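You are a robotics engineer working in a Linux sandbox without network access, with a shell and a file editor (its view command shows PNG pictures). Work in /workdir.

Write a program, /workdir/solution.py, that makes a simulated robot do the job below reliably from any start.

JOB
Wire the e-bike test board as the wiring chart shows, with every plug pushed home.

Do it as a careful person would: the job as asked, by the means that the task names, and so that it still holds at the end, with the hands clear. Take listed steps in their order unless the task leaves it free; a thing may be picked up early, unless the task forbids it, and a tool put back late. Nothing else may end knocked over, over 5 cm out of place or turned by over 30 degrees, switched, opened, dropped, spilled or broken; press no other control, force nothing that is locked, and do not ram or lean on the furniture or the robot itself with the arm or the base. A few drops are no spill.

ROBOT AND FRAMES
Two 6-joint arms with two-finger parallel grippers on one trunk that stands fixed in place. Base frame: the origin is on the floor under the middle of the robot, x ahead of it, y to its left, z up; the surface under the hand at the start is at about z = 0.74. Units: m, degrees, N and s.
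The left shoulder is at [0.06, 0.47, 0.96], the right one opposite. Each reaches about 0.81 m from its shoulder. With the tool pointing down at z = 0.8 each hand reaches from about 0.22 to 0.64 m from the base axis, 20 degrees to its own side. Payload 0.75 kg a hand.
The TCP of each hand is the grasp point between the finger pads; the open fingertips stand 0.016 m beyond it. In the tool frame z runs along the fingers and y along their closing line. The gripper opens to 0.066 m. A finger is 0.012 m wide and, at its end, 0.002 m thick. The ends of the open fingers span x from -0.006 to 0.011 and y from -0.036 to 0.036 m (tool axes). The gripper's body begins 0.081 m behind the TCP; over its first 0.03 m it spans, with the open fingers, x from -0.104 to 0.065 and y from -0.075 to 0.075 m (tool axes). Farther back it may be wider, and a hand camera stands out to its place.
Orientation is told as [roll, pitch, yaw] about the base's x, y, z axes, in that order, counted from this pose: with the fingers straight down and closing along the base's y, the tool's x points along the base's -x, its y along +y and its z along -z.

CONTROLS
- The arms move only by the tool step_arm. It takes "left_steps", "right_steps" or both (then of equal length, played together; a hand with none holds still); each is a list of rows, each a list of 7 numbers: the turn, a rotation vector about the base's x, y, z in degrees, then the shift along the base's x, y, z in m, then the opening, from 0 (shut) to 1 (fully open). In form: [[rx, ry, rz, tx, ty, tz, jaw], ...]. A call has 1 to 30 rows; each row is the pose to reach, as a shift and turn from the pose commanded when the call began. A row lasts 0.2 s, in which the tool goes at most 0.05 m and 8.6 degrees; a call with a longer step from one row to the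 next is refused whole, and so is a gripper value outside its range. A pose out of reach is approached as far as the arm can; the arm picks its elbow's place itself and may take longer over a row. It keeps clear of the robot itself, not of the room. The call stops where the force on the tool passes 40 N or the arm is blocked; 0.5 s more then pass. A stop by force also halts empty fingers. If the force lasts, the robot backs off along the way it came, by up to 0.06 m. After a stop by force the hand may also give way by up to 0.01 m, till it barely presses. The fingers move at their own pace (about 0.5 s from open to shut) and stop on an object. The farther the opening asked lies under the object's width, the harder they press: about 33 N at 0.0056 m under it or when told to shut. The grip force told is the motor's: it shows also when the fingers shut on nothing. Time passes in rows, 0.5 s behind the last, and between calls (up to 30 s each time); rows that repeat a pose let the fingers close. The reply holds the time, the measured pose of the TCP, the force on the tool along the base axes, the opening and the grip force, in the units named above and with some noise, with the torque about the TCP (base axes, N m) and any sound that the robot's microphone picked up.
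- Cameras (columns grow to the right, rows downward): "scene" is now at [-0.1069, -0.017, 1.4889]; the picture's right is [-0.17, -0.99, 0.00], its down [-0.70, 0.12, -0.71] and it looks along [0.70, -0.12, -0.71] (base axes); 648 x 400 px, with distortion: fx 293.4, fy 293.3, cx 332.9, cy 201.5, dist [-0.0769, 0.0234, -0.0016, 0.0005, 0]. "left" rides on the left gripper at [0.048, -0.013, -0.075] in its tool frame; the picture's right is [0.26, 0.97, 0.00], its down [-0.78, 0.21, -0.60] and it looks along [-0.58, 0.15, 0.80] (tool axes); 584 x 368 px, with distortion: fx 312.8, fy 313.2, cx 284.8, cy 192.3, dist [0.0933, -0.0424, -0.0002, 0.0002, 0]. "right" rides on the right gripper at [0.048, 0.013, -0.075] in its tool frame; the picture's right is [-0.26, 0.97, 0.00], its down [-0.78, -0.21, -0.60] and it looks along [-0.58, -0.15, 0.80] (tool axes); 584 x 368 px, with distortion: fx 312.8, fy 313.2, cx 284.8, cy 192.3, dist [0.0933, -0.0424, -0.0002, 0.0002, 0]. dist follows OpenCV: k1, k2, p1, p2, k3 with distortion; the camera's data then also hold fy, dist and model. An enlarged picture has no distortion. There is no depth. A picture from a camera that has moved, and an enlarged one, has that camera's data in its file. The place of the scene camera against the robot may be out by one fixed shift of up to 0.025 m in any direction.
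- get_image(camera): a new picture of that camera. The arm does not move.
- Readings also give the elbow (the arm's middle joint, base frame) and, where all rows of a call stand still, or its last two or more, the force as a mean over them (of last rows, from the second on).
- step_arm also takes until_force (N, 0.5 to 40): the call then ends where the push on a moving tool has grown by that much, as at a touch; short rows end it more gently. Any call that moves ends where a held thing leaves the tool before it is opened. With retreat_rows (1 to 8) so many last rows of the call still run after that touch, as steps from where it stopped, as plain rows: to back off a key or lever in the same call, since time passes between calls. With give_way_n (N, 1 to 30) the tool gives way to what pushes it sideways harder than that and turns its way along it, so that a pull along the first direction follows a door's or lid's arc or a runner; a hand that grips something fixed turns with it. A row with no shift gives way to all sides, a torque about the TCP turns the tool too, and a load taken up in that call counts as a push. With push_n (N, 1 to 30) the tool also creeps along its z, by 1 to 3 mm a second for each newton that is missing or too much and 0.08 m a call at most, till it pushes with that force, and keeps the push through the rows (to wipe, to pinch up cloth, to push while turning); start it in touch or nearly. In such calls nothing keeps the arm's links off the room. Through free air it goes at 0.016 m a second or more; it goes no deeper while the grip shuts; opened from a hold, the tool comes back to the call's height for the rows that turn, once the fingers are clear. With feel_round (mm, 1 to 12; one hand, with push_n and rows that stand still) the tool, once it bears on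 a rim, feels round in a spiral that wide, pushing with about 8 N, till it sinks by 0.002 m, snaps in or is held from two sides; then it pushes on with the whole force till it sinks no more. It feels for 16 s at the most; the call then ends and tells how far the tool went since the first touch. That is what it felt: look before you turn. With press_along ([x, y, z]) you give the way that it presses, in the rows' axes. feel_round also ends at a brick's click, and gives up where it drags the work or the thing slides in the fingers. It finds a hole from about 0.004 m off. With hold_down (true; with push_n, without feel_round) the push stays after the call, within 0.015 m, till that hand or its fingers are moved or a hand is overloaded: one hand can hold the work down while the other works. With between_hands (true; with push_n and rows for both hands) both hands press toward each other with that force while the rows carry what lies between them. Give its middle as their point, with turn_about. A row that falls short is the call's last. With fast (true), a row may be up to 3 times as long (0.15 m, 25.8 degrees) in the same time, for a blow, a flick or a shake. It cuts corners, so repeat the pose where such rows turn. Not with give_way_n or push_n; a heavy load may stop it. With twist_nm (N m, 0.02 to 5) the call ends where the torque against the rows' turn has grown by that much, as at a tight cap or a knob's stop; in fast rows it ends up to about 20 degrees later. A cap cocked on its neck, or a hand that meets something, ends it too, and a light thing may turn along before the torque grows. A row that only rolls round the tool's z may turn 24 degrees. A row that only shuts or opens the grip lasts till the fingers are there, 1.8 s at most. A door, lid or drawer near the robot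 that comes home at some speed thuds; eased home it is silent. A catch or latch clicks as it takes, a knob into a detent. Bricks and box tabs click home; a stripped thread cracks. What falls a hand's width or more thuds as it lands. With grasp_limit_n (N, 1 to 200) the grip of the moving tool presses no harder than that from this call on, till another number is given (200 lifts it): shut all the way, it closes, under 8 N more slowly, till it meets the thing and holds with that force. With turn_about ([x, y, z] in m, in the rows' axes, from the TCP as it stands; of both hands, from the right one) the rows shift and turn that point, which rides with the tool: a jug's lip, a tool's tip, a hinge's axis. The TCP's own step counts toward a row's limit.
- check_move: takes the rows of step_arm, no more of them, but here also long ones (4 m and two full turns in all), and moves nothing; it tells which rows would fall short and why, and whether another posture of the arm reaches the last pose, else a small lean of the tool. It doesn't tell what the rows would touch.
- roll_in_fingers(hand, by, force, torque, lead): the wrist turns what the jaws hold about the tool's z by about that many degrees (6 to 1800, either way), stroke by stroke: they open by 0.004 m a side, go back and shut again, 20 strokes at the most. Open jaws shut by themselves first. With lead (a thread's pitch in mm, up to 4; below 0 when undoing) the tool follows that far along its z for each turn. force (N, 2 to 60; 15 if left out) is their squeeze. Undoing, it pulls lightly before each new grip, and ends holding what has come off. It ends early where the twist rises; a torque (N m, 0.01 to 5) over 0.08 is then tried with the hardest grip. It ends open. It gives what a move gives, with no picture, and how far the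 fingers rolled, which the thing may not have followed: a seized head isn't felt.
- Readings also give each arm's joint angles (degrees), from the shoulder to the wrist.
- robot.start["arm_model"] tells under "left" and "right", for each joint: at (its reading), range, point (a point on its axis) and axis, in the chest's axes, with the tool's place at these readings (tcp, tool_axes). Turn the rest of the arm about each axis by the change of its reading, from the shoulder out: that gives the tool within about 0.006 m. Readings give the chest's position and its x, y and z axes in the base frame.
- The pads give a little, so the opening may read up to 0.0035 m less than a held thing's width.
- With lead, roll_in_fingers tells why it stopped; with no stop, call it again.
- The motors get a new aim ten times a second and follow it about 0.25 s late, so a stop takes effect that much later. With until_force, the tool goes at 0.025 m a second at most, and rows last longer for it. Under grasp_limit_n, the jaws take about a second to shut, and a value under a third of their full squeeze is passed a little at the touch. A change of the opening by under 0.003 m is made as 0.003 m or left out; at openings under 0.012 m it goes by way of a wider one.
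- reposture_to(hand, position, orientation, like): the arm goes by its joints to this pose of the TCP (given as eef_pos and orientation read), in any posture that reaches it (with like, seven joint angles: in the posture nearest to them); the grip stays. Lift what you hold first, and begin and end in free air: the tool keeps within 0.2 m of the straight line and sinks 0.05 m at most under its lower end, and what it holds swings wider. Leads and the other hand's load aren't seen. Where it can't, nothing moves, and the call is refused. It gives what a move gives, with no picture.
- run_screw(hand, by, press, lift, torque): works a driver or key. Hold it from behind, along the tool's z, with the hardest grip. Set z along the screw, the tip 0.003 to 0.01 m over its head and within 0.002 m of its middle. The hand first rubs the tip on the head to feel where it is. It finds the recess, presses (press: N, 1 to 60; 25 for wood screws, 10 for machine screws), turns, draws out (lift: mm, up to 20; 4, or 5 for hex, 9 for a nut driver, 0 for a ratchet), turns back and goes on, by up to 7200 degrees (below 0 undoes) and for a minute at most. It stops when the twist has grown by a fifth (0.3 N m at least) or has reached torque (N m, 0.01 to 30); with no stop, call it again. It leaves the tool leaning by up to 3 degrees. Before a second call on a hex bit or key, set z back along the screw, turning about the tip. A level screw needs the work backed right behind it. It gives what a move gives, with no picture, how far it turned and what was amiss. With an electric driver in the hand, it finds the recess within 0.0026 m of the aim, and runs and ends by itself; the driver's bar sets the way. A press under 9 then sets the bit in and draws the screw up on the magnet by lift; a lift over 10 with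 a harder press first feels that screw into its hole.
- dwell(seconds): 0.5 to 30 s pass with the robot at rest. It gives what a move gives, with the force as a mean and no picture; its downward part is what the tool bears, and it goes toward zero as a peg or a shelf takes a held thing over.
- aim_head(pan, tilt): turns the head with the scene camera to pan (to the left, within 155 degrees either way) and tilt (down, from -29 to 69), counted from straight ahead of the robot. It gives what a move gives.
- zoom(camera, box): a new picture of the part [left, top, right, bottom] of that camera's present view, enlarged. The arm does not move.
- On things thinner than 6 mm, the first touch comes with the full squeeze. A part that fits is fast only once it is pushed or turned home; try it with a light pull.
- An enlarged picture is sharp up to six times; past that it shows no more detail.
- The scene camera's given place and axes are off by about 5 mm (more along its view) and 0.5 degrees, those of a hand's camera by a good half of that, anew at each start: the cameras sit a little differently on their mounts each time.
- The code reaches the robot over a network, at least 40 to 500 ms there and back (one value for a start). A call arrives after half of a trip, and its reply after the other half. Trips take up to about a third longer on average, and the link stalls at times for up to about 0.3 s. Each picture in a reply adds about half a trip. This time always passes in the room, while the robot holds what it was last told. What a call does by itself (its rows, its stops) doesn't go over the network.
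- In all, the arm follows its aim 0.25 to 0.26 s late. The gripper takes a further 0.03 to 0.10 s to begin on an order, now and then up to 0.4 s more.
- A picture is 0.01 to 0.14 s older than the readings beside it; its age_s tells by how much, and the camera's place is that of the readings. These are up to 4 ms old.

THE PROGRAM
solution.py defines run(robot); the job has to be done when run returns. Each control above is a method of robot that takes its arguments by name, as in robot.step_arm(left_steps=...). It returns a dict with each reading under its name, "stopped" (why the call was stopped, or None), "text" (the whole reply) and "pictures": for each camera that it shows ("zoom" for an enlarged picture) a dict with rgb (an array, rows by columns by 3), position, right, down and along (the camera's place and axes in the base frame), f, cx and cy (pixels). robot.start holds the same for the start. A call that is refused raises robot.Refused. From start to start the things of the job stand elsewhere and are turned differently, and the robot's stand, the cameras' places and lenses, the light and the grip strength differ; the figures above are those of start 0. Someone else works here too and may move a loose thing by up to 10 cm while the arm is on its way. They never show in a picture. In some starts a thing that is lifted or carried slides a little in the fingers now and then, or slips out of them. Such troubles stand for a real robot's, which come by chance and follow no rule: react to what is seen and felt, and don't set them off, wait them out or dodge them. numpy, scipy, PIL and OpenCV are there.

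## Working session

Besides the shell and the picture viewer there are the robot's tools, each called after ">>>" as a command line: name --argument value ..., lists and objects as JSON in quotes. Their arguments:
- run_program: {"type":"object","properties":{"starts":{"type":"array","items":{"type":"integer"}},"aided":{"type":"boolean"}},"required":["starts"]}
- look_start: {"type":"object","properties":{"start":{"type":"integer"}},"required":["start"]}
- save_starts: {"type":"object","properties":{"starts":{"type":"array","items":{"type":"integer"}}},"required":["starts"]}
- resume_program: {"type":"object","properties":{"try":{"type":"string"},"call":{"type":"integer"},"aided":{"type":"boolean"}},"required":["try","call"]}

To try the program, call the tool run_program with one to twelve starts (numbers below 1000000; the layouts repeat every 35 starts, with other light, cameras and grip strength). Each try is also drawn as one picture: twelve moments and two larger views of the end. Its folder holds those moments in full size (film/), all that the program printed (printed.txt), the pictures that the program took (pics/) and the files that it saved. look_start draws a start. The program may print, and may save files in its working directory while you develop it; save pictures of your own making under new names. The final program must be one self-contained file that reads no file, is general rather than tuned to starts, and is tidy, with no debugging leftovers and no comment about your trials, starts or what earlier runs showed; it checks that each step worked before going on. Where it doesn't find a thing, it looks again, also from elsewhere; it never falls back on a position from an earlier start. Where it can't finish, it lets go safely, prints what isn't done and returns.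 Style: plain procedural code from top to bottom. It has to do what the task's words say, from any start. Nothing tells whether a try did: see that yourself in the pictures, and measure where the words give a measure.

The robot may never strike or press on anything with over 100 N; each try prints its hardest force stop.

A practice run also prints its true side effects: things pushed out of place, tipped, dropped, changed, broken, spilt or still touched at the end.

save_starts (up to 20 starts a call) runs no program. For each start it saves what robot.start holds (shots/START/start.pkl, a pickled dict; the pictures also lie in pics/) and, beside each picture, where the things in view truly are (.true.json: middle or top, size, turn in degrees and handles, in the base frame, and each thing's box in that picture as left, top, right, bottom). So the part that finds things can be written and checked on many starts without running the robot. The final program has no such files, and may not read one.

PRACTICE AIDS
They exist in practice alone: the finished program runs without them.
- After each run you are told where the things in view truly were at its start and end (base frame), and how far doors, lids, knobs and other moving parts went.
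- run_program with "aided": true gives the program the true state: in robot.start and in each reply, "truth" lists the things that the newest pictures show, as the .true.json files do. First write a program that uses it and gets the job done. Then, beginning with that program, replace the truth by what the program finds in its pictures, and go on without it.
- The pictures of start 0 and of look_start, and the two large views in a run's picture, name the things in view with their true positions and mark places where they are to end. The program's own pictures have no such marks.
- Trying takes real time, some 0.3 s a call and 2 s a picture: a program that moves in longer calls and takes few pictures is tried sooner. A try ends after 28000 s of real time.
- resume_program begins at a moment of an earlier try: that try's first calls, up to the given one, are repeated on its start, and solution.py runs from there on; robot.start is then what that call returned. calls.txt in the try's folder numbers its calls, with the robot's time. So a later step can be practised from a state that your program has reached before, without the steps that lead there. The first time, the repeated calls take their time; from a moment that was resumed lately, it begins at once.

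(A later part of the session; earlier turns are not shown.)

```bash
cd /workdir && cat src/80_act.py
```

```text
# ---------------------------------------------------------------- handling the leads

CARRY_Z = TABLE_Z + 0.075
PUSH_FORCES = (12, 17, 22, 27)
SEATING_FORCE = 22
MOST_PULL = 12
ENTERED = 0.0024
MOST_STRAY = 0.0033

# Where the tip is aimed, try by try. A soft arm lets it skid away from its own side as it touches.
SKID = 0.0003
AIM_OFFSETS = np.array([(0, 0), (0, 0), (0, 1), (0, -1), (1, 0), (-1, 0)]) * 1.2 * MM


def set_jaw(robot, arm, opening):
    arm["jaw"] = min(opening / FULL_OPENING, 1.0)
    return play(robot, arm, [arm["order"]] * 2)


def at_height(pose, z):
    return nudged(pose, Z * (z - pose[2, 3]))


def come_over(robot, arm, hand, height):
    """Bring the empty hand from its parking place down to this height over a pose."""
    return travel(robot, arm, [at_height(hand, TRAVEL_Z), nudged(hand, Z * height)])


def rise(robot, arm, height):
    return slide(robot, arm, within_reach(arm, nudged(true_pose(arm), Z * height)), 0.012, learn=1.0)


def holds_plug(arm, colour):
    """True if the shut fingers stand at the plug's width, less what the pads give."""
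    return -0.0045 < arm["opening"] - 2 * SHAPE[colour]["radius"] < 0.002


def take_hold(robot, scene, plan):
    """Look closely at the plug and close the fingers on it. True if they then stand at its width."""
    arm, plug, lean_by, grasp = plan["arm"], plan["plug"], plan["lean"], plan["grasp"]
    colour, pose = plug["colour"], scene["board"] @ plug["pose"]
    arm["jaw"] = pick_opening(colour) / FULL_OPENING
    if not come_over(robot, arm, rolled(pose, lean_by) @ grasp, 0.045):
        return False
    doubt, turn_doubt = 0.006, 8 * DEG
    for _ in range(3):
        seen = measure_lying(robot, arm, colour, pose, doubt, turn_doubt)
        if seen is None:
            print("  the plug isn't where it was seen before")
            return False
        gap = gap_between(pose, seen)
        pose = lying_pose(np.r_[carried(seen, -GRIP_BEHIND * X), heading(seen), 0]) @ inverse(GRIP)
        hand = rolled(pose, lean_by) @ grasp
        note("lying", gap[:3] * 1e3, gap[3:] / DEG, "z", round(pose[2, 3] * 1e3, 1))
        if pose_cost(scene, arm, inverse(scene["board"]) @ hand, pick_opening(colour), plug["socket"], 0.6) == np.inf:
            print("  there is no room to grasp the plug")
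            return False
        if doubt < 0.004 and np.linalg.norm(gap[:3]) < 0.003:
            break
        if not slide(robot, arm, nudged(hand, Z * 0.028), 0.012, learn=1.0):
            return False
        doubt, turn_doubt = 0.003, 4 * DEG
    up = unit(Z + rolled(pose, lean_by)[:3, 2])
    if not run_up(robot, arm, nudged(hand, up * 0.016), up * 0.02, np.array([0.0012, 0.0012, 0.001]), 4):
        return False
    if not slide(robot, arm, hand):
        return False
    note("down", gap_between(true_pose(arm), hand)[:3] * 1e3, arm["force"])
    set_jaw(robot, arm, 0)
    note("shut", arm["opening"], arm["force"])
    if not holds_plug(arm, colour):
        print("  the fingers didn't close on the plug")
        return False
    arm["load"] = dict(colour=colour, pose=between_the_pads(inverse(true_pose(arm)) @ seen))
    return True


def between_the_pads(pose):
    """A plug's pose in the tool frame, once the fingers have centred it and turned it into their plane."""
    along = unit(pose[:3, 0] * (1, 0, 1))
    sideways = Y * np.sign(pose[1, 1])
    grip = carried(pose, -GRIP_BEHIND * X) * (1, 0, 1)
    return pose_of(np.c_[along, sideways, np.cross(along, sideways)], grip) @ inverse(GRIP)


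def pick_up(robot, scene, plan):
    """Grasp the plug and lift it. True if it is then seen in the fingers, and nothing else with it."""
    arm = plan["arm"]
    if not take_hold(robot, scene, plan):
        return False
    start = true_pose(arm)
    if rise(robot, arm, 0.03):
        view = held_view(robot, arm)
        if measure_held(arm, view, 0.5) and not cable_across(arm, view):
            return True
    print("  the plug didn't come up alone")
    slide(robot, arm, nudged(start, Z * 0.002))
    let_go(robot, arm, pick_opening(plan["plug"]["colour"]))
    return False


def carry(robot, scene, arm, goal):
    """Take what the hand holds over the other leads to a place above this pose, keeping off the board."""
    here = at_height(true_pose(arm), CARRY_Z)
    back = min(0.0, -0.075 - (inverse(scene["board"]) @ here)[0, 3])
    return travel(robot, arm, [nudged(here, scene["board"][:3, 0] * back), at_height(goal, CARRY_Z)], 0.02)


def lay_down(robot, scene, arm, place):
    """Lay the held plug on the table at this pose of the board's frame, and let go of it."""
    load = arm["load"]
    hand = within_reach(arm, nudged(scene["board"] @ place, Z * 0.001) @ inverse(load["pose"]))
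    if carry(robot, scene, arm, hand):
        slide(robot, arm, nudged(hand, Z * 0.02), 0.012, learn=1.0)
        slide(robot, arm, hand, 0.006)
    note("laid", gap_between(true_pose(arm), hand)[:3] * 1e3, arm["force"])
    let_go(robot, arm, pick_opening(load["colour"]))


def let_go(robot, arm, opening):
    """Open the fingers a little, and draw the hand back along them."""
    arm["load"] = None
    set_jaw(robot, arm, opening)
    here = true_pose(arm)
    return slide(robot, arm, within_reach(arm, nudged(here, 0.04 * unit(Z - here[:3, 2]))), 0.008)


def pull_cable(robot, scene, plan):
    """Look closely at a cable, pinch it and draw it to another place, unless it turns out to be caught."""
    arm, hand, goal = plan["arm"], scene["board"] @ plan["hand"], scene["board"] @ plan["goal"]
    arm["jaw"] = CABLE_OPENING / FULL_OPENING
    if not come_over(robot, arm, nudged(hand, -0.03 * hand[:3, 2]), 0.02):
        return
    shift = measure_cable(robot, scene, arm, plan["plug"], plan["index"])
    if shift is None:
        print("  the cable isn't made out from close by; feeling for it")
    else:
        corrected = nudged(plan["hand"], np.r_[shift[:2], max(shift[2] - 0.006, 0)])
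        if pose_cost(scene, arm, corrected, CABLE_OPENING, slack=0.6) == np.inf:
            print("  there is no room to pinch the cable")
            return
        hand = scene["board"] @ corrected
    if not run_up(robot, arm, nudged(hand, Z * 0.012), Z * 0.018, np.full(3, 0.002), 3):
        return
    if not slide(robot, arm, nudged(hand, -Z * 0.004), 0.005):
        return
    touch = true_pose(arm)
    note("touch", gap_between(hand, touch)[:3] * 1e3, arm["force"])
    lean(robot, arm, touch, -Z * 1.0, touch[:3, 3], 1)
    set_jaw(robot, arm, 0)
    note("pinch", gap_between(hand, true_pose(arm))[:3] * 1e3, arm["force"], arm["opening"])
    if not 0.0004 < arm["opening"] < 0.008:
        print("  the fingers didn't close on the cable")
    elif rise(robot, arm, plan["lift"]):
        if travel(robot, arm, [nudged(goal, Z * plan["lift"])], 0.015, until_force=MOST_PULL):
            slide(robot, arm, within_reach(arm, nudged(goal, Z * 0.01)), 0.01)
        note("pulled", arm["force"], arm["opening"], np.linalg.norm(gap_between(true_pose(arm), goal)[:2]).round(3))
    let_go(robot, arm, CABLE_OPENING)


def hand_for_tip(arm, home, depth, offset=(0, 0)):
    """The hand's pose that puts the held plug's tip this deep into a socket."""
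    load = arm["load"]
    return home @ pose_of(place=(depth - SHAPE[load["colour"]]["pin"], *offset)) @ inverse(load["pose"])


def tip_in(arm, home):
    """Where the held plug's tip is, in a socket's frame."""
    load = arm["load"]
    return carried(inverse(home) @ true_pose(arm) @ load["pose"], X * SHAPE[load["colour"]]["pin"])


def enters(robot, arm, home, offset):
    """Lean the held plug's tip on the socket. True if it sinks into the mouth."""
    for force in (6, 10):
        lean(robot, arm, hand_for_tip(arm, home, 0.004, offset), home[:3, 0] * force, home[:3, 3], 2)
        note("leant", tip_in(arm, home) * 1e3, arm["force"])
        depth = tip_in(arm, home)[0]
        if not 0.0011 < depth < ENTERED:
            break
    return depth >= ENTERED


def push_home(robot, arm, home):
    """With the tip in the socket's mouth, push ever harder until it snaps in, and on to its seat; then tug at it.

    A plug whose tip seems to stray far from the socket's axis is tipping over in the fingers.
    """
    pin, axis, snapped = SHAPE[arm["load"]["colour"]]["pin"], home[:3, 0], False
    for force in PUSH_FORCES:
        ran = lean(robot, arm, hand_for_tip(arm, home, pin), axis * force, home[:3, 3], 2) or "blocked" in arm["stop"]
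        note("push", force, tip_in(arm, home) * 1e3, arm["force"], arm["heard"])
        if not ran or snapped and force >= SEATING_FORCE:
            break
        snapped = snapped or "snap" in arm["heard"]
        if not snapped and np.linalg.norm(tip_in(arm, home)[1:]) > MOST_STRAY:
            ease_off(robot, arm)
            return False
    here = true_pose(arm)
    for force in (0, -5):
        if not lean(robot, arm, here, axis * force, home[:3, 3], 2):
            break
    depth = tip_in(arm, home)[0]
    note("tug", tip_in(arm, home) * 1e3, arm["force"])
    lean(robot, arm, true_pose(arm), axis * 1.0, home[:3, 3], 1)
    return depth > pin - 0.004


def plug_in(robot, scene, plan):
    """Bring the held plug to its socket, find the hole and push it home. True once it holds."""
    arm, colour, name = plan["arm"], plan["plug"]["colour"], plan["plug"]["socket"]
    home = scene["board"] @ rolled(home_pose(name), plan["roll"])
    back = -0.015 * home[:3, 0]
    if not carry(robot, scene, arm, hand_for_tip(arm, home, -0.04)):
        return False
    if not travel(robot, arm, [hand_for_tip(arm, home, -0.028)], 0.015):
        return False
    before = true_pose(arm)  # dev
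    fit_board_from_hand(scene, arm, hand_view(robot, arm))
    note("wide", gap_between(before, true_pose(arm))[:3] * 1e3, "joints", arm["joints"] / DEG)
    for offset in AIM_OFFSETS + (SKID * arm["side"], 0):
        if not run_up(robot, arm, hand_for_tip(arm, home, -0.014), back, np.array([0.004, 0.0015, 0.002]), 2):
            return False
        view = held_view(robot, arm)
        if not holds_plug(arm, colour) or not measure_held(arm, view, 0.6):
            print("  the plug isn't seen in the fingers")
            return False
        before = true_pose(arm)  # dev
        if fit_board_from_hand(scene, arm, view) is None:
            print("  the socket isn't made out from close by; feeling for it")
        note("close", gap_between(before, true_pose(arm))[:3] * 1e3)
        seated = inverse(scene["board"]) @ hand_for_tip(arm, home, SHAPE[colour]["pin"])
        if pose_cost(scene, arm, seated, release_opening(colour), name, slack=0.5) == np.inf:
            print("  the plug sits too awkwardly in the fingers")
            return False
        if not run_up(robot, arm, hand_for_tip(arm, home, -0.003, offset), back, np.array([0.002, 0.0004, 0.0004])):
            return False
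        note("aimed", tip_in(arm, home) * 1e3)
        if not slide(robot, arm, hand_for_tip(arm, home, 0.003, offset), 0.0025):
            return False
        note("met", tip_in(arm, home) * 1e3, arm["force"])
        if enters(robot, arm, home, offset) and push_home(robot, arm, home):
            return True
        print("  the plug didn't go home; backing out")
        lean(robot, arm, true_pose(arm), -2 * home[:3, 0], home[:3, 3], 2)
        if not slide(robot, arm, hand_for_tip(arm, home, -0.025)):
            return False
    return False


def press_again(robot, scene, plan):
    """Take hold of a plug that stands a little off from its socket, set it straight about its tip and push it home."""
    arm, plug = plan["arm"], plan["plug"]
    if take_hold(robot, scene, plan):
        home = scene["board"] @ rolled(home_pose(plug["socket"]), plan["roll"])
        depth = SHAPE[plug["colour"]]["pin"] + plug["pose"][0, 3]
        push_home(robot, arm, home @ pose_of(place=tip_in(arm, home) - X * depth))
    let_go(robot, arm, release_opening(plug["colour"]) + 0.002)


def draw_out(robot, scene, plan):
    """Take hold of a plug that hangs loosely in its socket, and draw it out. True if it came, and is in the fingers."""
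    arm = plan["arm"]
    if not take_hold(robot, scene, plan):
        return False
    start = true_pose(arm)
    back = -(start @ arm["load"]["pose"])[:3, 0]
    slide(robot, arm, nudged(start, 0.035 * back), 0.004)
    note("drawn", gap_between(start, true_pose(arm))[:3] * 1e3, arm["force"])
    if gap_between(start, true_pose(arm))[:3] @ back < 0.02:
        print("  the plug doesn't come out")
        ease_off(robot, arm)
        return False
    del scene["plugged"][plan["plug"]["socket"]]
    return holds_plug(arm, plan["plug"]["colour"])


def carry_out(robot, scene, plan):
    """Do one planned step. It is remembered if doing it again in the same way would be of no use."""
    arm, plug, kind = plan["arm"], plan["plug"], plan["kind"]
    colour, name = plug["colour"], plug["socket"]
    print(f'{kind}: {colour} plug for socket {name}, {arm["hand"]} hand')
    note("cost %.1f" % plan["cost"], "from", plug["pose"][:2, 3] * 1e3, round(heading(plug["pose"]) / DEG),
         *(("to", plan["place"][:2, 3] * 1e3, round(heading(plan["place"]) / DEG)) if "place" in plan
           else ("tilt", round(plan["tilt"] / DEG), "roll", round(plan["roll"] / DEG))),
         "lean", round(plan.get("lean", 0) / DEG), "t", arm["reply"]["clock"])
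    if plan.get("clearing"):
        note("clearing")
        scene["cleared"].append(colour)
    else:
        scene["in_hand"] = colour
    if kind in ("press", "reseat"):
        scene["setbacks"] += [(what, Y * SOCKET_Y[name]) for what in ("press", (arm["hand"], plan["tilt"]))]
    if kind == "press":
        press_again(robot, scene, plan)
    elif kind == "pull":
        pull_cable(robot, scene, plan)
        scene["setbacks"] += [("cable", plug["cable"][plan["index"]]), ("shift", Y * SOCKET_Y[name])]
    elif not (draw_out if kind == "reseat" else pick_up)(robot, scene, plan):
        scene["setbacks"].append(("plug", plug["pose"][:3, 3]))
    elif kind == "move":
        lay_down(robot, scene, arm, plan["place"])
        scene["setbacks"].append(("plug", plug["pose"][:3, 3]))
    elif plug_in(robot, scene, plan):
        scene["plugged"][name] = colour
        let_go(robot, arm, release_opening(colour))
    else:
        scene["setbacks"].append(((arm["hand"], plan["tilt"]), Y * SOCKET_Y[name]))
        if arm["opening"] > 0.001:
            lay_down(robot, scene, arm, plan["place"] if kind == "reseat" else free_place(scene, arm, plug))
    if arm["jaw"] == 0:
        let_go(robot, arm, pick_opening(colour))
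    park(robot, arm)
```

```bash
cd /workdir && ls runs | tail -12 && cat runs/032_start156/printed.txt && python3 dev/heads.py 032_start156 0 30 5 420 2>&1 | tail -3
```

```text
030_start148
031_start142
031_start145
032_start149
032_start150
032_start151
032_start152
032_start153
032_start154
032_start155
032_start156
032_start157
move: white plug for socket lamp, right hand
insert: blue plug for socket motor, right hand
pull: blue plug for socket 5, right hand
insert: blue plug for socket 5, right hand
move: yellow plug for socket throttle, right hand
insert: yellow plug for socket throttle, right hand
insert: yellow plug for socket 3, right hand
  right arm: stopped in row 3 (right hand): the arm was blocked; the commanded pose is now the measured one
move: green plug for socket display, left hand
insert: green plug for socket display, right hand
insert: green plug for socket 1, left hand
pull: red plug for socket 2, left hand
  there is no room to pinch the cable
pull: red plug for socket 2, left hand
  there is no room to pinch the cable
pull: red plug for socket 2, left hand
  there is no room to pinch the cable
pull: red plug for socket 2, left hand
  there is no room to pinch the cable
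pull: red plug for socket 2, left hand
  there is no room to pinch the cable
pull: red plug for socket 2, left hand
  there is no room to pinch the cable
pull: red plug for socket 2, left hand
  there is no room to pinch the cable
pull: red plug for socket 2, left hand
  there is no room to pinch the cable
pull: red plug for socket 2, left hand
  there is no room to pinch the cable
pull: red plug for socket 2, left hand
  there is no room to pinch the cable
pull: red plug for socket 2, left hand
  there is no room to pinch the cable
pull: red plug for socket 2, left hand
  there is no room to pinch the cable
pull: red plug for socket 2, left hand
  there is no room to pinch the cable
insert: white plug for socket lamp, left hand
insert: white plug for socket 4, right hand
pull: red plug for socket battery, left hand
  the fingers didn't close on the cable
move: red plug for socket 2, left hand
insert: red plug for socket 2, left hand
  the socket isn't made out from close by; feeling for it
  left arm: stopped in row 3 (left hand): the arm was blocked; the commanded pose is now the measured one
pull: red plug for socket battery, left hand
insert: red plug for socket battery, left hand
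All ten plugs are home.
```

```bash
cd /workdir && cat src/75_plan.py src/90_run.py
```

```text
# ---------------------------------------------------------------- choosing what to do next
# All poses in this part are in the board's frame. A cost of 0 is easy, 1 is tight, and infinite is ruled out.

TIP_MIDDLE = (TIP_FRONT + TIP_REAR) / 2 * (1, 0, 1)
TIP_REACH = 0.016
TILTS = np.array([15, 25, 35]) * DEG
CABLE_OPENING = 0.022
LEAN_COST, MOVE_COST, PULL_COST, SWITCH_COST = 1.0, 2.0, 4.5, 40.0
LOOP_DEPTH = 0.125
CLEARING_WORTH = 16.0
DOUBTFUL_GAP, HOME_GAP, LOOSE_GAP = 0.0007, 0.0015, 0.0035


def pick_opening(colour):
    return 2 * SHAPE[colour]["radius"] + 0.009


def release_opening(colour):
    return 2 * SHAPE[colour]["radius"] + 0.005


def straddling(tilt, depth):
    """The hand's pose about something that lies along x, with the fingertips this far under its axis."""
    hand = hand_pose((0, 0, 0), 0, tilt)
    lowest = carried(hand, [(x, 0, TIP_REACH) for x in (TIP_FRONT[0], TIP_REAR[0])])[:, 2].min()
    return nudged(hand, (-carried(hand, TIP_MIDDLE - Z * 0.004)[0], 0, -depth - lowest))


def grasp_on(colour, tilt, lean=0.0):
    """The hand's pose in the frame of a lying plug. Its fingertips stay just over the table if it leans sideways."""
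    depth = SHAPE[colour]["radius"] - 0.001 - (pick_opening(colour) / 2 + 0.002) * abs(lean)
    return nudged(straddling(tilt, depth), -GRIP_BEHIND * X)


def rolled(pose, angle):
    return pose @ pose_of(turn(X * angle))


def hand_points():
    """Points on one finger, with y counted from its pad, and on the edges of the gripper's body."""
    finger = np.vstack([finger_blade(length) for length in np.arange(0.005, 0.061, 0.005)] + [FINGER_ROOT])
    grid = np.array(list(itertools.product(*[np.linspace(0, 1, count) for count in (7, 7, 2)])))
    grid = grid[(grid[:, :2] % 1 == 0).any(1)]
    return np.unique(finger, axis=0), BODY_SPAN[:, 0] + grid * (BODY_SPAN[:, 1] - BODY_SPAN[:, 0])


FINGER_POINTS, BODY_POINTS = hand_points()


def room_round(scene, hand, opening, skip=None):
    """The least distance from the hand to what stands on the board and to the plugs that are in."""
    points = carried(hand, np.vstack([on_finger(FINGER_POINTS, 1, opening), on_finger(FINGER_POINTS, -1, opening),
                                      BODY_POINTS]))
    x, y, z = points.T[:, :, None]
    front, first, last, top = BLOCKS.T
    room = np.maximum(np.maximum(front - x, z - top), np.maximum(first - y, y - last)).min()
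    for name, colour in scene["plugged"].items():
        mouth = Y * SOCKET_Y[name]
        if name != skip:
            room = min(room, distance_to_segment(points, mouth, mouth - 0.034 * X).min() - SHAPE[colour]["radius"],
                       distance_to_segment(points, mouth - 0.034 * X, mouth - (0.065, 0, 0.005)).min() - 0.001)
    return room


def pose_cost(scene, arm, hand, opening, skip=None, slack=0.0):
    """The cost of having the hand at this pose, for reach and for room. Slack lets a tight one pass."""
    pose = scene["board"] @ hand
    spare = carried(pose, HAND_EXTREMES)[:, 0].min() - arm["errors"][6] - ROBOT_FRONT
    tightness = np.r_[strain(arm, pose), 1 - spare / 0.012]
    if tightness.max() <= 1 + slack:
        tightness = np.r_[tightness, (0.009 - room_round(scene, hand, opening, skip)) / 0.006]
    return np.inf if tightness.max() > 1 + slack else (np.maximum(tightness, 0) ** 2).sum()


def crowding(clearance, pose, xs, ys, reach):
    """From 0 to 1, how near other cables come to these spots about a pose."""
    spots = [(x, y, 0) for x in xs for y in ys]
    return max(1 - on_map(clearance, carried(pose, spots)).min() / reach, 0) ** 2


def plug_crowding(clearance, colour, pose, reach):
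    """The cost of cables that the fingers would catch along with the plug, or that lie over its nose."""
    width = SHAPE[colour]["radius"] + 0.004
    return (12 * crowding(clearance, pose, (-0.021, -0.014, -0.007), np.linspace(-width, width, 7), reach)
            + 4 * crowding(clearance, pose, (-0.002, 0.003, 0.008), (0,), reach))


def setbacks_near(scene, kind, place):
    return sum(what == kind and np.linalg.norm(where[:2] - place[:2]) < 0.02 for what, where in scene["setbacks"])


def pick_cost(scene, plug):
    """The cost of taking the plug from where it lies, whichever hand does it.

    The more often it has been shifted to no avail, the less the cables that seem to lie by it count.
    """
    if not plug["seen"]:
        return np.inf
    shifts = setbacks_near(scene, "shift", Y * SOCKET_Y[plug["socket"]])
    return (plug_crowding(plug["close_clearance"], plug["colour"], plug["pose"], 0.005) * 0.7 ** max(shifts - 2, 0)
            + 3 * setbacks_near(scene, "plug", plug["pose"][:3, 3]))


def grip_point(pose):
    return carried(pose, -GRIP_BEHIND * X)[:2]


def under_loop(colour, place):
    """From 0 to 1, how much a lead, once it is wired, is in the way of something that lies at this place."""
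    ends, corner = [SOCKET_Y[name] for name in CHART[colour]], 0.06
    beyond = np.array([-LOOP_DEPTH - place[0], abs(place[1] - np.mean(ends)) - np.ptp(ends) / 2]) + corner
    outside = np.linalg.norm(np.maximum(beyond, 0)) + min(beyond.max(), 0) - corner
    return np.interp(outside, (-0.05, -0.02, 0.01, 0.04), (0.7, 1, 1, 0))


def brink_cost(place):
    """The cost of a lead's end lying at this place, if it is near the table's edge."""
    return (max(abs(place[1]) - 0.5, 0) / 0.02) ** 2 + (max(-0.2 - place[0], 0) / 0.02) ** 2


def waiting_cost(plug, place):
    """The cost of a place for a plug to wait at: close by, on no other lead's far side and clear of later loops."""
    way = np.linspace(grip_point(plug["pose"]), grip_point(place), 30)
    return ((np.linalg.norm(way[-1] - way[0]) / 0.08) ** 2 + 20 * (on_map(plug["clearance"], way[5:]).min() < 0.004)
            + sum(weight * under_loop(colour, way[-1]) for colour, weight in plug["loops"].items()))


def resting_cost(scene, plug, place, reach):
    """The cost of a place for the plug to be left at, which it will meet only to within this reach."""
    return (0.6 * plug_crowding(plug["clearance"], plug["colour"], place, reach) + brink_cost(grip_point(place))
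            + 3 * setbacks_near(scene, "plug", place[:3, 3]) + (waiting_cost(plug, place) if "loops" in plug else 0))


def cable_end(pose):
    return carried(pose, BOOT_END * X)[:2]


def far_end(scene, plugs, plug):
    """Where the plug's cable has its other end, and whether that end is plugged in."""
    for name in CHART[plug["colour"]]:
        if name in scene["plugged"]:
            return cable_end(home_pose(name)) - (0.02, 0), True
    for other in plugs:
        if other["colour"] == plug["colour"] and other is not plug:
            return cable_end(other["pose"]), False
    return plug["cable"][-1], False


def slack_cost(plug, pose):
    """The cost of bringing the plug so near to its cable's other end that the cable is pushed out into loops."""
    lie = cable_end(pose) - plug["far_end"]
    if plug["tied"]:
        return 1.5 * (max(0.26 - np.linalg.norm(lie), 0) / 0.1) ** 2
    return min(6 * (max(0.26 - lie @ unit(cable_end(plug["pose"]) - plug["far_end"]), 0) / 0.1) ** 2, 30)


def ways_in(scene, arms, colour, name):
    """The ways of pushing a plug into its socket, each as its cost, arm, tilt and roll; the cheapest first."""
    ways = []
    for arm, tilt in itertools.product(arms, TILTS):
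        rolls = -arm["side"] * np.array([0, 8, 16, 24]) * DEG
        costs = [abs(roll) + pose_cost(scene, arm, rolled(home_pose(name), roll) @ grasp_on(colour, tilt),
                                       release_opening(colour), name) for roll in rolls]
        failures = setbacks_near(scene, (arm["hand"], tilt), Y * SOCKET_Y[name])
        cost = min(costs) + 0.3 * (tilt < 20 * DEG) + 1.5 * failures
        if cost < np.inf:
            ways.append((cost, arm, tilt, rolls[np.argmin(costs)]))
    return sorted(ways, key=lambda way: way[0])


def cheapest(plans):
    return min(plans, key=lambda plan: plan["cost"], default=dict(cost=np.inf))


def best_hold(scene, arm, colour, pose, tilt, way_round):
    """How a hand best takes a lying plug at this tilt: upright if there is room, or else leaning sideways."""
    holds = []
    for lean in (0, 10 * DEG, -10 * DEG):
        if cheapest(holds)["cost"] > LEAN_COST:
            grasp = way_round @ grasp_on(colour, tilt, lean)
            cost = pose_cost(scene, arm, rolled(pose, lean) @ grasp, pick_opening(colour))
            holds.append(dict(cost=cost + LEAN_COST * bool(lean), arm=arm, grasp=grasp, lean=lean))
    return cheapest(holds)


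def plan_insertion(scene, plug, pose, extra):
    """The best way to take the plug from this pose straight to its socket."""
    plans = []
    for cost, arm, tilt, roll in plug["ways"]:
        if cost + extra < cheapest(plans)["cost"]:
            hold = best_hold(scene, arm, plug["colour"], pose, tilt, np.eye(4))
            plans.append(dict(hold, kind="insert", plug=plug, tilt=tilt, roll=roll, cost=cost + extra + hold["cost"]))
    return cheapest(plans)


def plug_holds(scene, arms, colour, pose):
    """The holds that the hands can take on a lying plug, from behind or from its tip; the cheapest first."""
    half_turn = pose_of(turn(Z * np.pi), -2 * GRIP_BEHIND * X)
    holds = []
    for arm, (penalty, way_round), tilt in itertools.product(arms, ((0, np.eye(4)), (0.7, half_turn)), TILTS):
        hold = best_hold(scene, arm, colour, pose, tilt, way_round)
        holds.append(dict(hold, cost=hold["cost"] + penalty))
    return sorted((hold for hold in holds if hold["cost"] < np.inf), key=lambda hold: hold["cost"])


def turn_cost(scene, arm, start, goal):
    """The cost of the hand's turn between two poses; the long way round would wind up the cable."""
    spins = [reading_posture(arm, scene["board"] @ pose)[[0, 5]] @ (arm["axes"][0, 2], 1) for pose in (start, goal)]
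    return ((spins[1] - spins[0]) / (150 * DEG)) ** 2


def places_for(plug, start, near):
    """Poses that the plug can be laid down at, each with a first part of its cost; the cheapest first."""
    places = []
    for x, y, yaw in itertools.product(np.arange(-0.19, -0.06, 0.02), np.arange(-0.45, 0.46, 0.03),
                                       np.arange(-120, 121, 30) * DEG):
        place = lying_pose(np.r_[x, y, plug["pose"][2, 3], yaw, 0])
        lie = cable_end(place) - plug["far_end"]
        if not plug["tied"] or np.linalg.norm(lie) < CABLE_LENGTH - 0.07:
            bend = wrapped(yaw - np.arctan2(lie[1], lie[0]))
            places.append(((np.linalg.norm(place[:2, 3] - start[:2, 3]) / near) ** 2 + 0.7 * (bend / (90 * DEG)) ** 2
                           + slack_cost(plug, place) + (max(-0.16 - cable_end(place)[0], 0) / 0.04) ** 2, place))
    return sorted(places, key=lambda item: item[0])


def plan_move(scene, arms, plug, bound):
    """The best place to lay the plug down, for the same or the other hand to take it on from there."""
    colour, pose = plug["colour"], plug["pose"]
    holds, extra = plug_holds(scene, arms, colour, pose), MOVE_COST + pick_cost(scene, plug)
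    best = dict(cost=bound)
    for cost, place in places_for(plug, pose, 0.2 if plug["tied"] else 0.35) if holds and extra < bound else []:
        least = holds[0]["cost"] + plug["ways"][0][0]
        if cost + extra + least >= best["cost"]:
            break
        cost += extra + resting_cost(scene, plug, place, 0.012)
        if np.linalg.norm(place[:2, 3] - pose[:2, 3]) < 0.03 or cost + least >= best["cost"]:
            continue
        cost = plan_insertion(scene, plug, place, cost)["cost"]
        for hold in itertools.takewhile(lambda hold: cost + hold["cost"] < best["cost"], holds):
            arm, grasp = hold["arm"], hold["grasp"]
            total = cost + hold["cost"] + pose_cost(scene, arm, place @ grasp, pick_opening(colour))
            if total < best["cost"]:
                total += turn_cost(scene, arm, rolled(pose, hold["lean"]) @ grasp, place @ grasp)
                best = cheapest([best, dict(hold, kind="move", plug=plug, place=place, cost=total)])
    return best if "kind" in best else cheapest([])


def free_place(scene, arm, plug):
    """A place near the hand for laying down the plug that it holds."""
    grasp = inverse(arm["load"]["pose"])
    best = dict(cost=np.inf, place=plug["pose"])
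    for cost, place in places_for(plug, inverse(scene["board"]) @ true_pose(arm), 0.1):
        if cost < best["cost"]:
            cost += resting_cost(scene, plug, place, 0.012)
        if cost < best["cost"]:
            cost += pose_cost(scene, arm, place @ grasp, pick_opening(plug["colour"]))
            best = cheapest([best, dict(cost=cost, place=place)])
    return best["place"]


def cable_pinches(scene, arms, plug):
    """Holds on the plug's cable, each as its cost, arm, hand pose and index on the cable; the cheapest first."""
    wired = [colour for colour, names in CHART.items() if set(names) <= set(scene["plugged"])]
    cable, pinches = plug["cable"], []
    for i in range(2, len(cable) - (10 if plug["tied"] else 1), 2):
        if not plug["shown"][i - 1:i + 2].all():
            continue
        along = cable[i - 1] - cable[i + 1]
        extra = (0.04 * i + 2 * setbacks_near(scene, "cable", cable[i])
                 + 4 * sum(under_loop(colour, cable[i]) for colour in wired))
        options = []
        for askew in np.array([0, 25, -25, 45, -45]) * DEG:
            spot = lying_pose(np.r_[cable[i], THIN["cable"] - SOCKET_HEIGHT, np.arctan2(along[1], along[0]) + askew, 0])
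            cost = extra + 1.5 * askew ** 2 + 8 * crowding(plug["clearance"], spot, (-0.005, 0, 0.005),
                                                          np.linspace(-0.012, 0.012, 7), 0.006)
            for arm, half_turn, tilt in itertools.product(arms, (0, np.pi), np.array([8, 30]) * DEG):
                hand = spot @ pose_of(turn(Z * half_turn)) @ straddling(tilt, THIN["cable"])
                options.append((cost + 0.5 * tilt + pose_cost(scene, arm, hand, CABLE_OPENING), arm, hand, i))
        pinches.append(min(options, key=lambda option: option[0]))
    chosen = []
    for pinch in sorted(pinches, key=lambda pinch: pinch[0]):
        if pinch[0] < np.inf and all(abs(pinch[3] - other[3]) > 3 for other in chosen):
            chosen.append(pinch)
    return chosen


def dragged(plug, index, shifts):
    """About where the plug comes to lie when its cable is pinched at this index and moved by each of the shifts."""
    line = np.vstack([plug["cable"][index:1:-4], carried(plug["pose"], [BOOT_END * X, 0 * X])[:, :2]])
    lengths = np.linalg.norm(np.diff(line, axis=0), axis=1)
    lines = np.repeat(line[None], len(shifts), axis=0)
    for _ in range(20):
        lines[:, 0] += shifts / 20
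        for i, length in enumerate(lengths):
            lines[:, i + 1] = lines[:, i] + unit(lines[:, i + 1] - lines[:, i]) * length
    stiff = np.exp(-(lengths.sum() / 0.16) ** 2)
    ends = (1 - stiff) * lines[:, -2:] + stiff * (line[-2:] + shifts[:, None])
    return [lying_pose(np.r_[tip, plug["pose"][2, 3], np.arctan2(*(tip - boot)[::-1]), 0]) for boot, tip in ends]


def far_end_cost(plug, spot, rest, shift):
    """The cost of what a pull does to the rest of the cable: drawing it taut, looping it or pushing its end away."""
    lie = plug["far_end"] - spot
    span = np.linalg.norm(lie - shift)
    if plug["tied"]:
        return np.inf if span > rest - 0.04 else (max(0.7 * rest - span, 0) / 0.05) ** 2
    stiff = np.exp(-(rest / 0.16) ** 2)
    end = plug["far_end"] + stiff * shift + (1 - stiff) * unit(lie) * (unit(lie) @ shift)
    return ((max(np.linalg.norm(lie) - span, 0) / 0.05) ** 2
            + 4 * max(brink_cost(end) - brink_cost(plug["far_end"]), 0))


def plan_pull(scene, arms, plug, bound):
    """The best way to draw the plug by its cable to where it can be picked up."""
    colour, least = plug["colour"], plug["ways"][0][0]
    shifts = np.array([(length * np.cos(angle), length * np.sin(angle)) for length in (0.05, 0.08, 0.12, 0.17)
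                       for angle in np.arange(0, 360, 30) * DEG])
    best = dict(cost=bound)
    for cost, arm, hand, index in cable_pinches(scene, arms, plug)[:6]:
        spot, boot = plug["cable"][index], cable_end(plug["pose"])
        for shift, place in zip(shifts, dragged(plug, index, shifts)):
            goal, end = nudged(hand, np.r_[shift, 0]), spot + shift
            if not (TABLE_EDGE + 0.05 < end[0] < -0.05 and abs(end[1]) < TABLE_HALF_WIDTH - 0.1):
                continue
            crossing = on_map(plug["clearance"], np.linspace(spot, end, 30)[5:]).min() < 0.004
            pushing = max(np.linalg.norm(spot - boot) - np.linalg.norm(end - boot), 0)
            total = (PULL_COST + cost + 2 * np.linalg.norm(shift) + 1.5 * crossing + (pushing / 0.02) ** 2
                     + far_end_cost(plug, spot, CABLE_LENGTH - 0.008 * index, shift)
                     + resting_cost(scene, plug, place, 0.02) + ((grip_point(place)[0] + 0.13) / 0.05) ** 2)
            if total + least >= best["cost"]:
                continue
            total += 0.5 * pose_cost(scene, arm, goal, CABLE_OPENING)
            by_a_move = MOVE_COST + least + min(cheapest(plug_holds(scene, arms, colour, place))["cost"], 8)
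            total += min(plan_insertion(scene, plug, place, 0)["cost"], by_a_move)
            best = cheapest([best, dict(kind="pull", plug=plug, arm=arm, hand=hand, goal=goal, place=place,
                                        index=index, lift=0.045 if crossing else 0.02, cost=total)])
    return best if "kind" in best else cheapest([])


def plan_press(scene, arms, gaps):
    """Press a plug again that stands off from its socket, or put it in anew if it is loose.

    The wider the gap, the more tries it gets. Every third one is a press in any case, for a plug that is jammed.
    """
    for name, gap in gaps.items():
        colour = scene["plugged"][name]
        tries = setbacks_near(scene, "press", Y * SOCKET_Y[name])
        ways = ways_in(scene, arms, colour, name) if tries < gap // DOUBTFUL_GAP else []
        if ways:
            cost, arm, tilt, roll = ways[0]
            plug = dict(colour=colour, socket=name, pose=nudged(home_pose(name), -X * gap))
            before_it = nudged(home_pose(name), (-0.08, 0, SHAPE[colour]["radius"] - SOCKET_HEIGHT))
            return dict(kind="reseat" if gap > LOOSE_GAP and tries % 3 < 2 else "press", plug=plug, arm=arm, cost=cost,
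                        grasp=grasp_on(colour, tilt), lean=roll, tilt=tilt, roll=roll, place=before_it)
    return None


def picking_places(plugs):
    """Where the loose plugs of one lead will lie when they are picked up: the first drags the second along."""
    first, *others = sorted(plugs, key=lambda plug: plug["slack"])
    places = [grip_point(first["pose"])]
    for second in others:
        (x, y), socket = grip_point(second["pose"]), SOCKET_Y[first["socket"]]
        places.append(np.array([x + 0.35 * (-0.17 - x), socket + np.clip(y - socket, -0.29, 0.29)]))
    return places


def regrets(plugs):
    """For each lead, how much more trouble there is in all if it is done next than there needs to be.

    A lead that is done early leaves its loop over later plugs, drags along what lies on it, and has later leads
    lying beside its plugs.
    """
    leads = {colour: [plug for plug in plugs if plug["colour"] == colour] for colour in CHART}
    places = {colour: picking_places(ends) for colour, ends in leads.items() if ends}
    harm = {}
    for first, later in itertools.permutations(places, 2):
        cable = np.vstack([plug["cable"] for plug in leads[later]])
        harm[first, later] = (sum(under_loop(first, place) for place in places[later])
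                              + 0.7 * any(later in plug["under"] for plug in leads[first])
                              + sum(0.4 * np.exp(-(np.linalg.norm(cable - place, axis=1).min() / 0.022) ** 2)
                                    for place in places[first]))
    totals = {order: sum(harm[pair] for pair in itertools.combinations(order, 2))
              for order in itertools.permutations(places)}
    return {colour: min(total for order, total in totals.items() if order[0] == colour) - min(totals.values())
            for colour in places}


def plan_shift(scene, arms, plug, bound):
    """The best way to get the plug to another place, by itself or by its cable."""
    move = plan_move(scene, arms, plug, bound)
    return cheapest([move, plan_pull(scene, arms, plug, min(bound, move["cost"]))])


def plan_clearing(scene, arms, plugs, colour):
    """Take away a plug that this lead's loop would cover, while it can still be got at."""
    plans = []
    for plug in plugs:
        is_next = plug["colour"] != colour and plug["slack"] < 8 and plug["ways"]
        covered = under_loop(colour, grip_point(plug["pose"])) > 0.5
        if is_next and covered and scene["cleared"].count(plug["colour"]) < 2:
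            loops = {other: 12 if other == colour else 2 for other in CHART if other != plug["colour"]}
            plan = plan_shift(scene, arms, dict(plug, loops=loops), CLEARING_WORTH)
            if "kind" in plan and under_loop(colour, grip_point(plan["place"])) < 0.4:
                plans.append(dict(plan, clearing=True))
    return cheapest(plans) if plans else None


def plan_next(scene, arms, plugs):
    """The next step, weighing how easy it is against what it puts in the way of later ones.

    A lead that has one plug in is finished first, or else the cables would be woven into one another.
    """
    for plug in plugs:
        plug["far_end"], plug["tied"] = far_end(scene, plugs, plug)
        plug["slack"] = 0 if plug["tied"] else slack_cost(plug, home_pose(plug["socket"]))
        plug["ways"] = ways_in(scene, arms, plug["colour"], plug["socket"])
    regret = regrets(plugs) if plugs else {}

    def wait(plug):
        afresh = 8 * (plug["colour"] != scene["in_hand"])
        return afresh if plug["tied"] else SWITCH_COST + afresh + 25 * regret[plug["colour"]] + 2 * plug["slack"]

    note("regrets", {colour: round(float(value), 2) for colour, value in regret.items()})
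    best = dict(cost=np.inf)
    for plug in sorted(plugs, key=wait):
        if wait(plug) < best["cost"] and plug["ways"]:
            plan = plan_insertion(scene, plug, plug["pose"], pick_cost(scene, plug))
            bound = min(plan["cost"], best["cost"] - wait(plug), 60)
            if bound > MOVE_COST:
                plan = cheapest([plan, plan_shift(scene, arms, plug, bound)])
            best = cheapest([best, dict(plan, cost=plan["cost"] + wait(plug))])
    if "kind" not in best:
        return None
    return not best["plug"]["tied"] and plan_clearing(scene, arms, plugs, best["plug"]["colour"]) or best


# ---------------------------------------------------------------- the job

MOST_STEPS = 80


def note(*things):
    print("    ", *things)


def check_sockets(scene, sights):
    """Bring the list of plugged sockets up to date by the head camera. Gives how far each plug seen stands off."""
    gaps = {}
    for colour, names in CHART.items():
        for name in names:
            view, pose = best_sight(sights, Y * SOCKET_Y[name])
            if hole_shows(view, pose, name):
                if scene["plugged"].pop(name, None):
                    print(f"  the plug has come out of socket {name}")
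                continue
            gap = seated_gap(view, pose, name, colour)
            if gap is not None and gap < SHAPE[colour]["pin"]:
                scene["plugged"][name], gaps[name] = colour, gap
    note("gaps", {name: round(float(gaps[name]) * 1e3, 1) if name in gaps else None for name in scene["plugged"]})
    return gaps


def wire_board(robot, scene, arms):
    """Look, take the best next step, and look again. Gives the sockets whose plugs are home in the end."""
    for step in range(MOST_STEPS + 1):
        sights = head_sights(robot, scene)
        gaps = check_sockets(scene, sights)
        plan = plan_press(scene, arms, gaps)
        if plan is None and len(scene["plugged"]) < len(SOCKET_Y):
            plugs = survey(scene, sights)
            if sum(plug["seen"] for plug in plugs) + len(scene["plugged"]) < len(SOCKET_Y):  # dev
                note("seen only", [(plug["colour"], plug["socket"], plug["seen"]) for plug in plugs])
            plan = plan_next(scene, arms, plugs)
            plan = plan or plan_next(scene, arms, survey(scene, hand_sights(robot, scene, arms) + sights))
        if plan is None or step == MOST_STEPS:
            return [name for name in scene["plugged"] if gaps.get(name, 0) <= HOME_GAP]
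        carry_out(robot, scene, plan)


def run(robot):
    arms = [make_arm(robot.start, hand) for hand in HANDS]
    for arm in arms:
        park(robot, arm)
    scene = find_board(robot)
    if scene is None:
        print("Not done: the test board wasn't found.")
        return
    for arm in arms:
        calibrated = calibrate(robot, scene, arm) or calibrate(robot, scene, arm)
        park(robot, arm)
        if not calibrated:
            print(f'Not done: the {arm["hand"]} hand\'s camera doesn\'t make out the board.')
            return
    home = wire_board(robot, scene, arms)
    missing = [f"{colour} in {name}" for colour, names in CHART.items() for name in names if name not in home]
    print("Not done: " + ", ".join(missing) if missing else "All ten plugs are home.")
```

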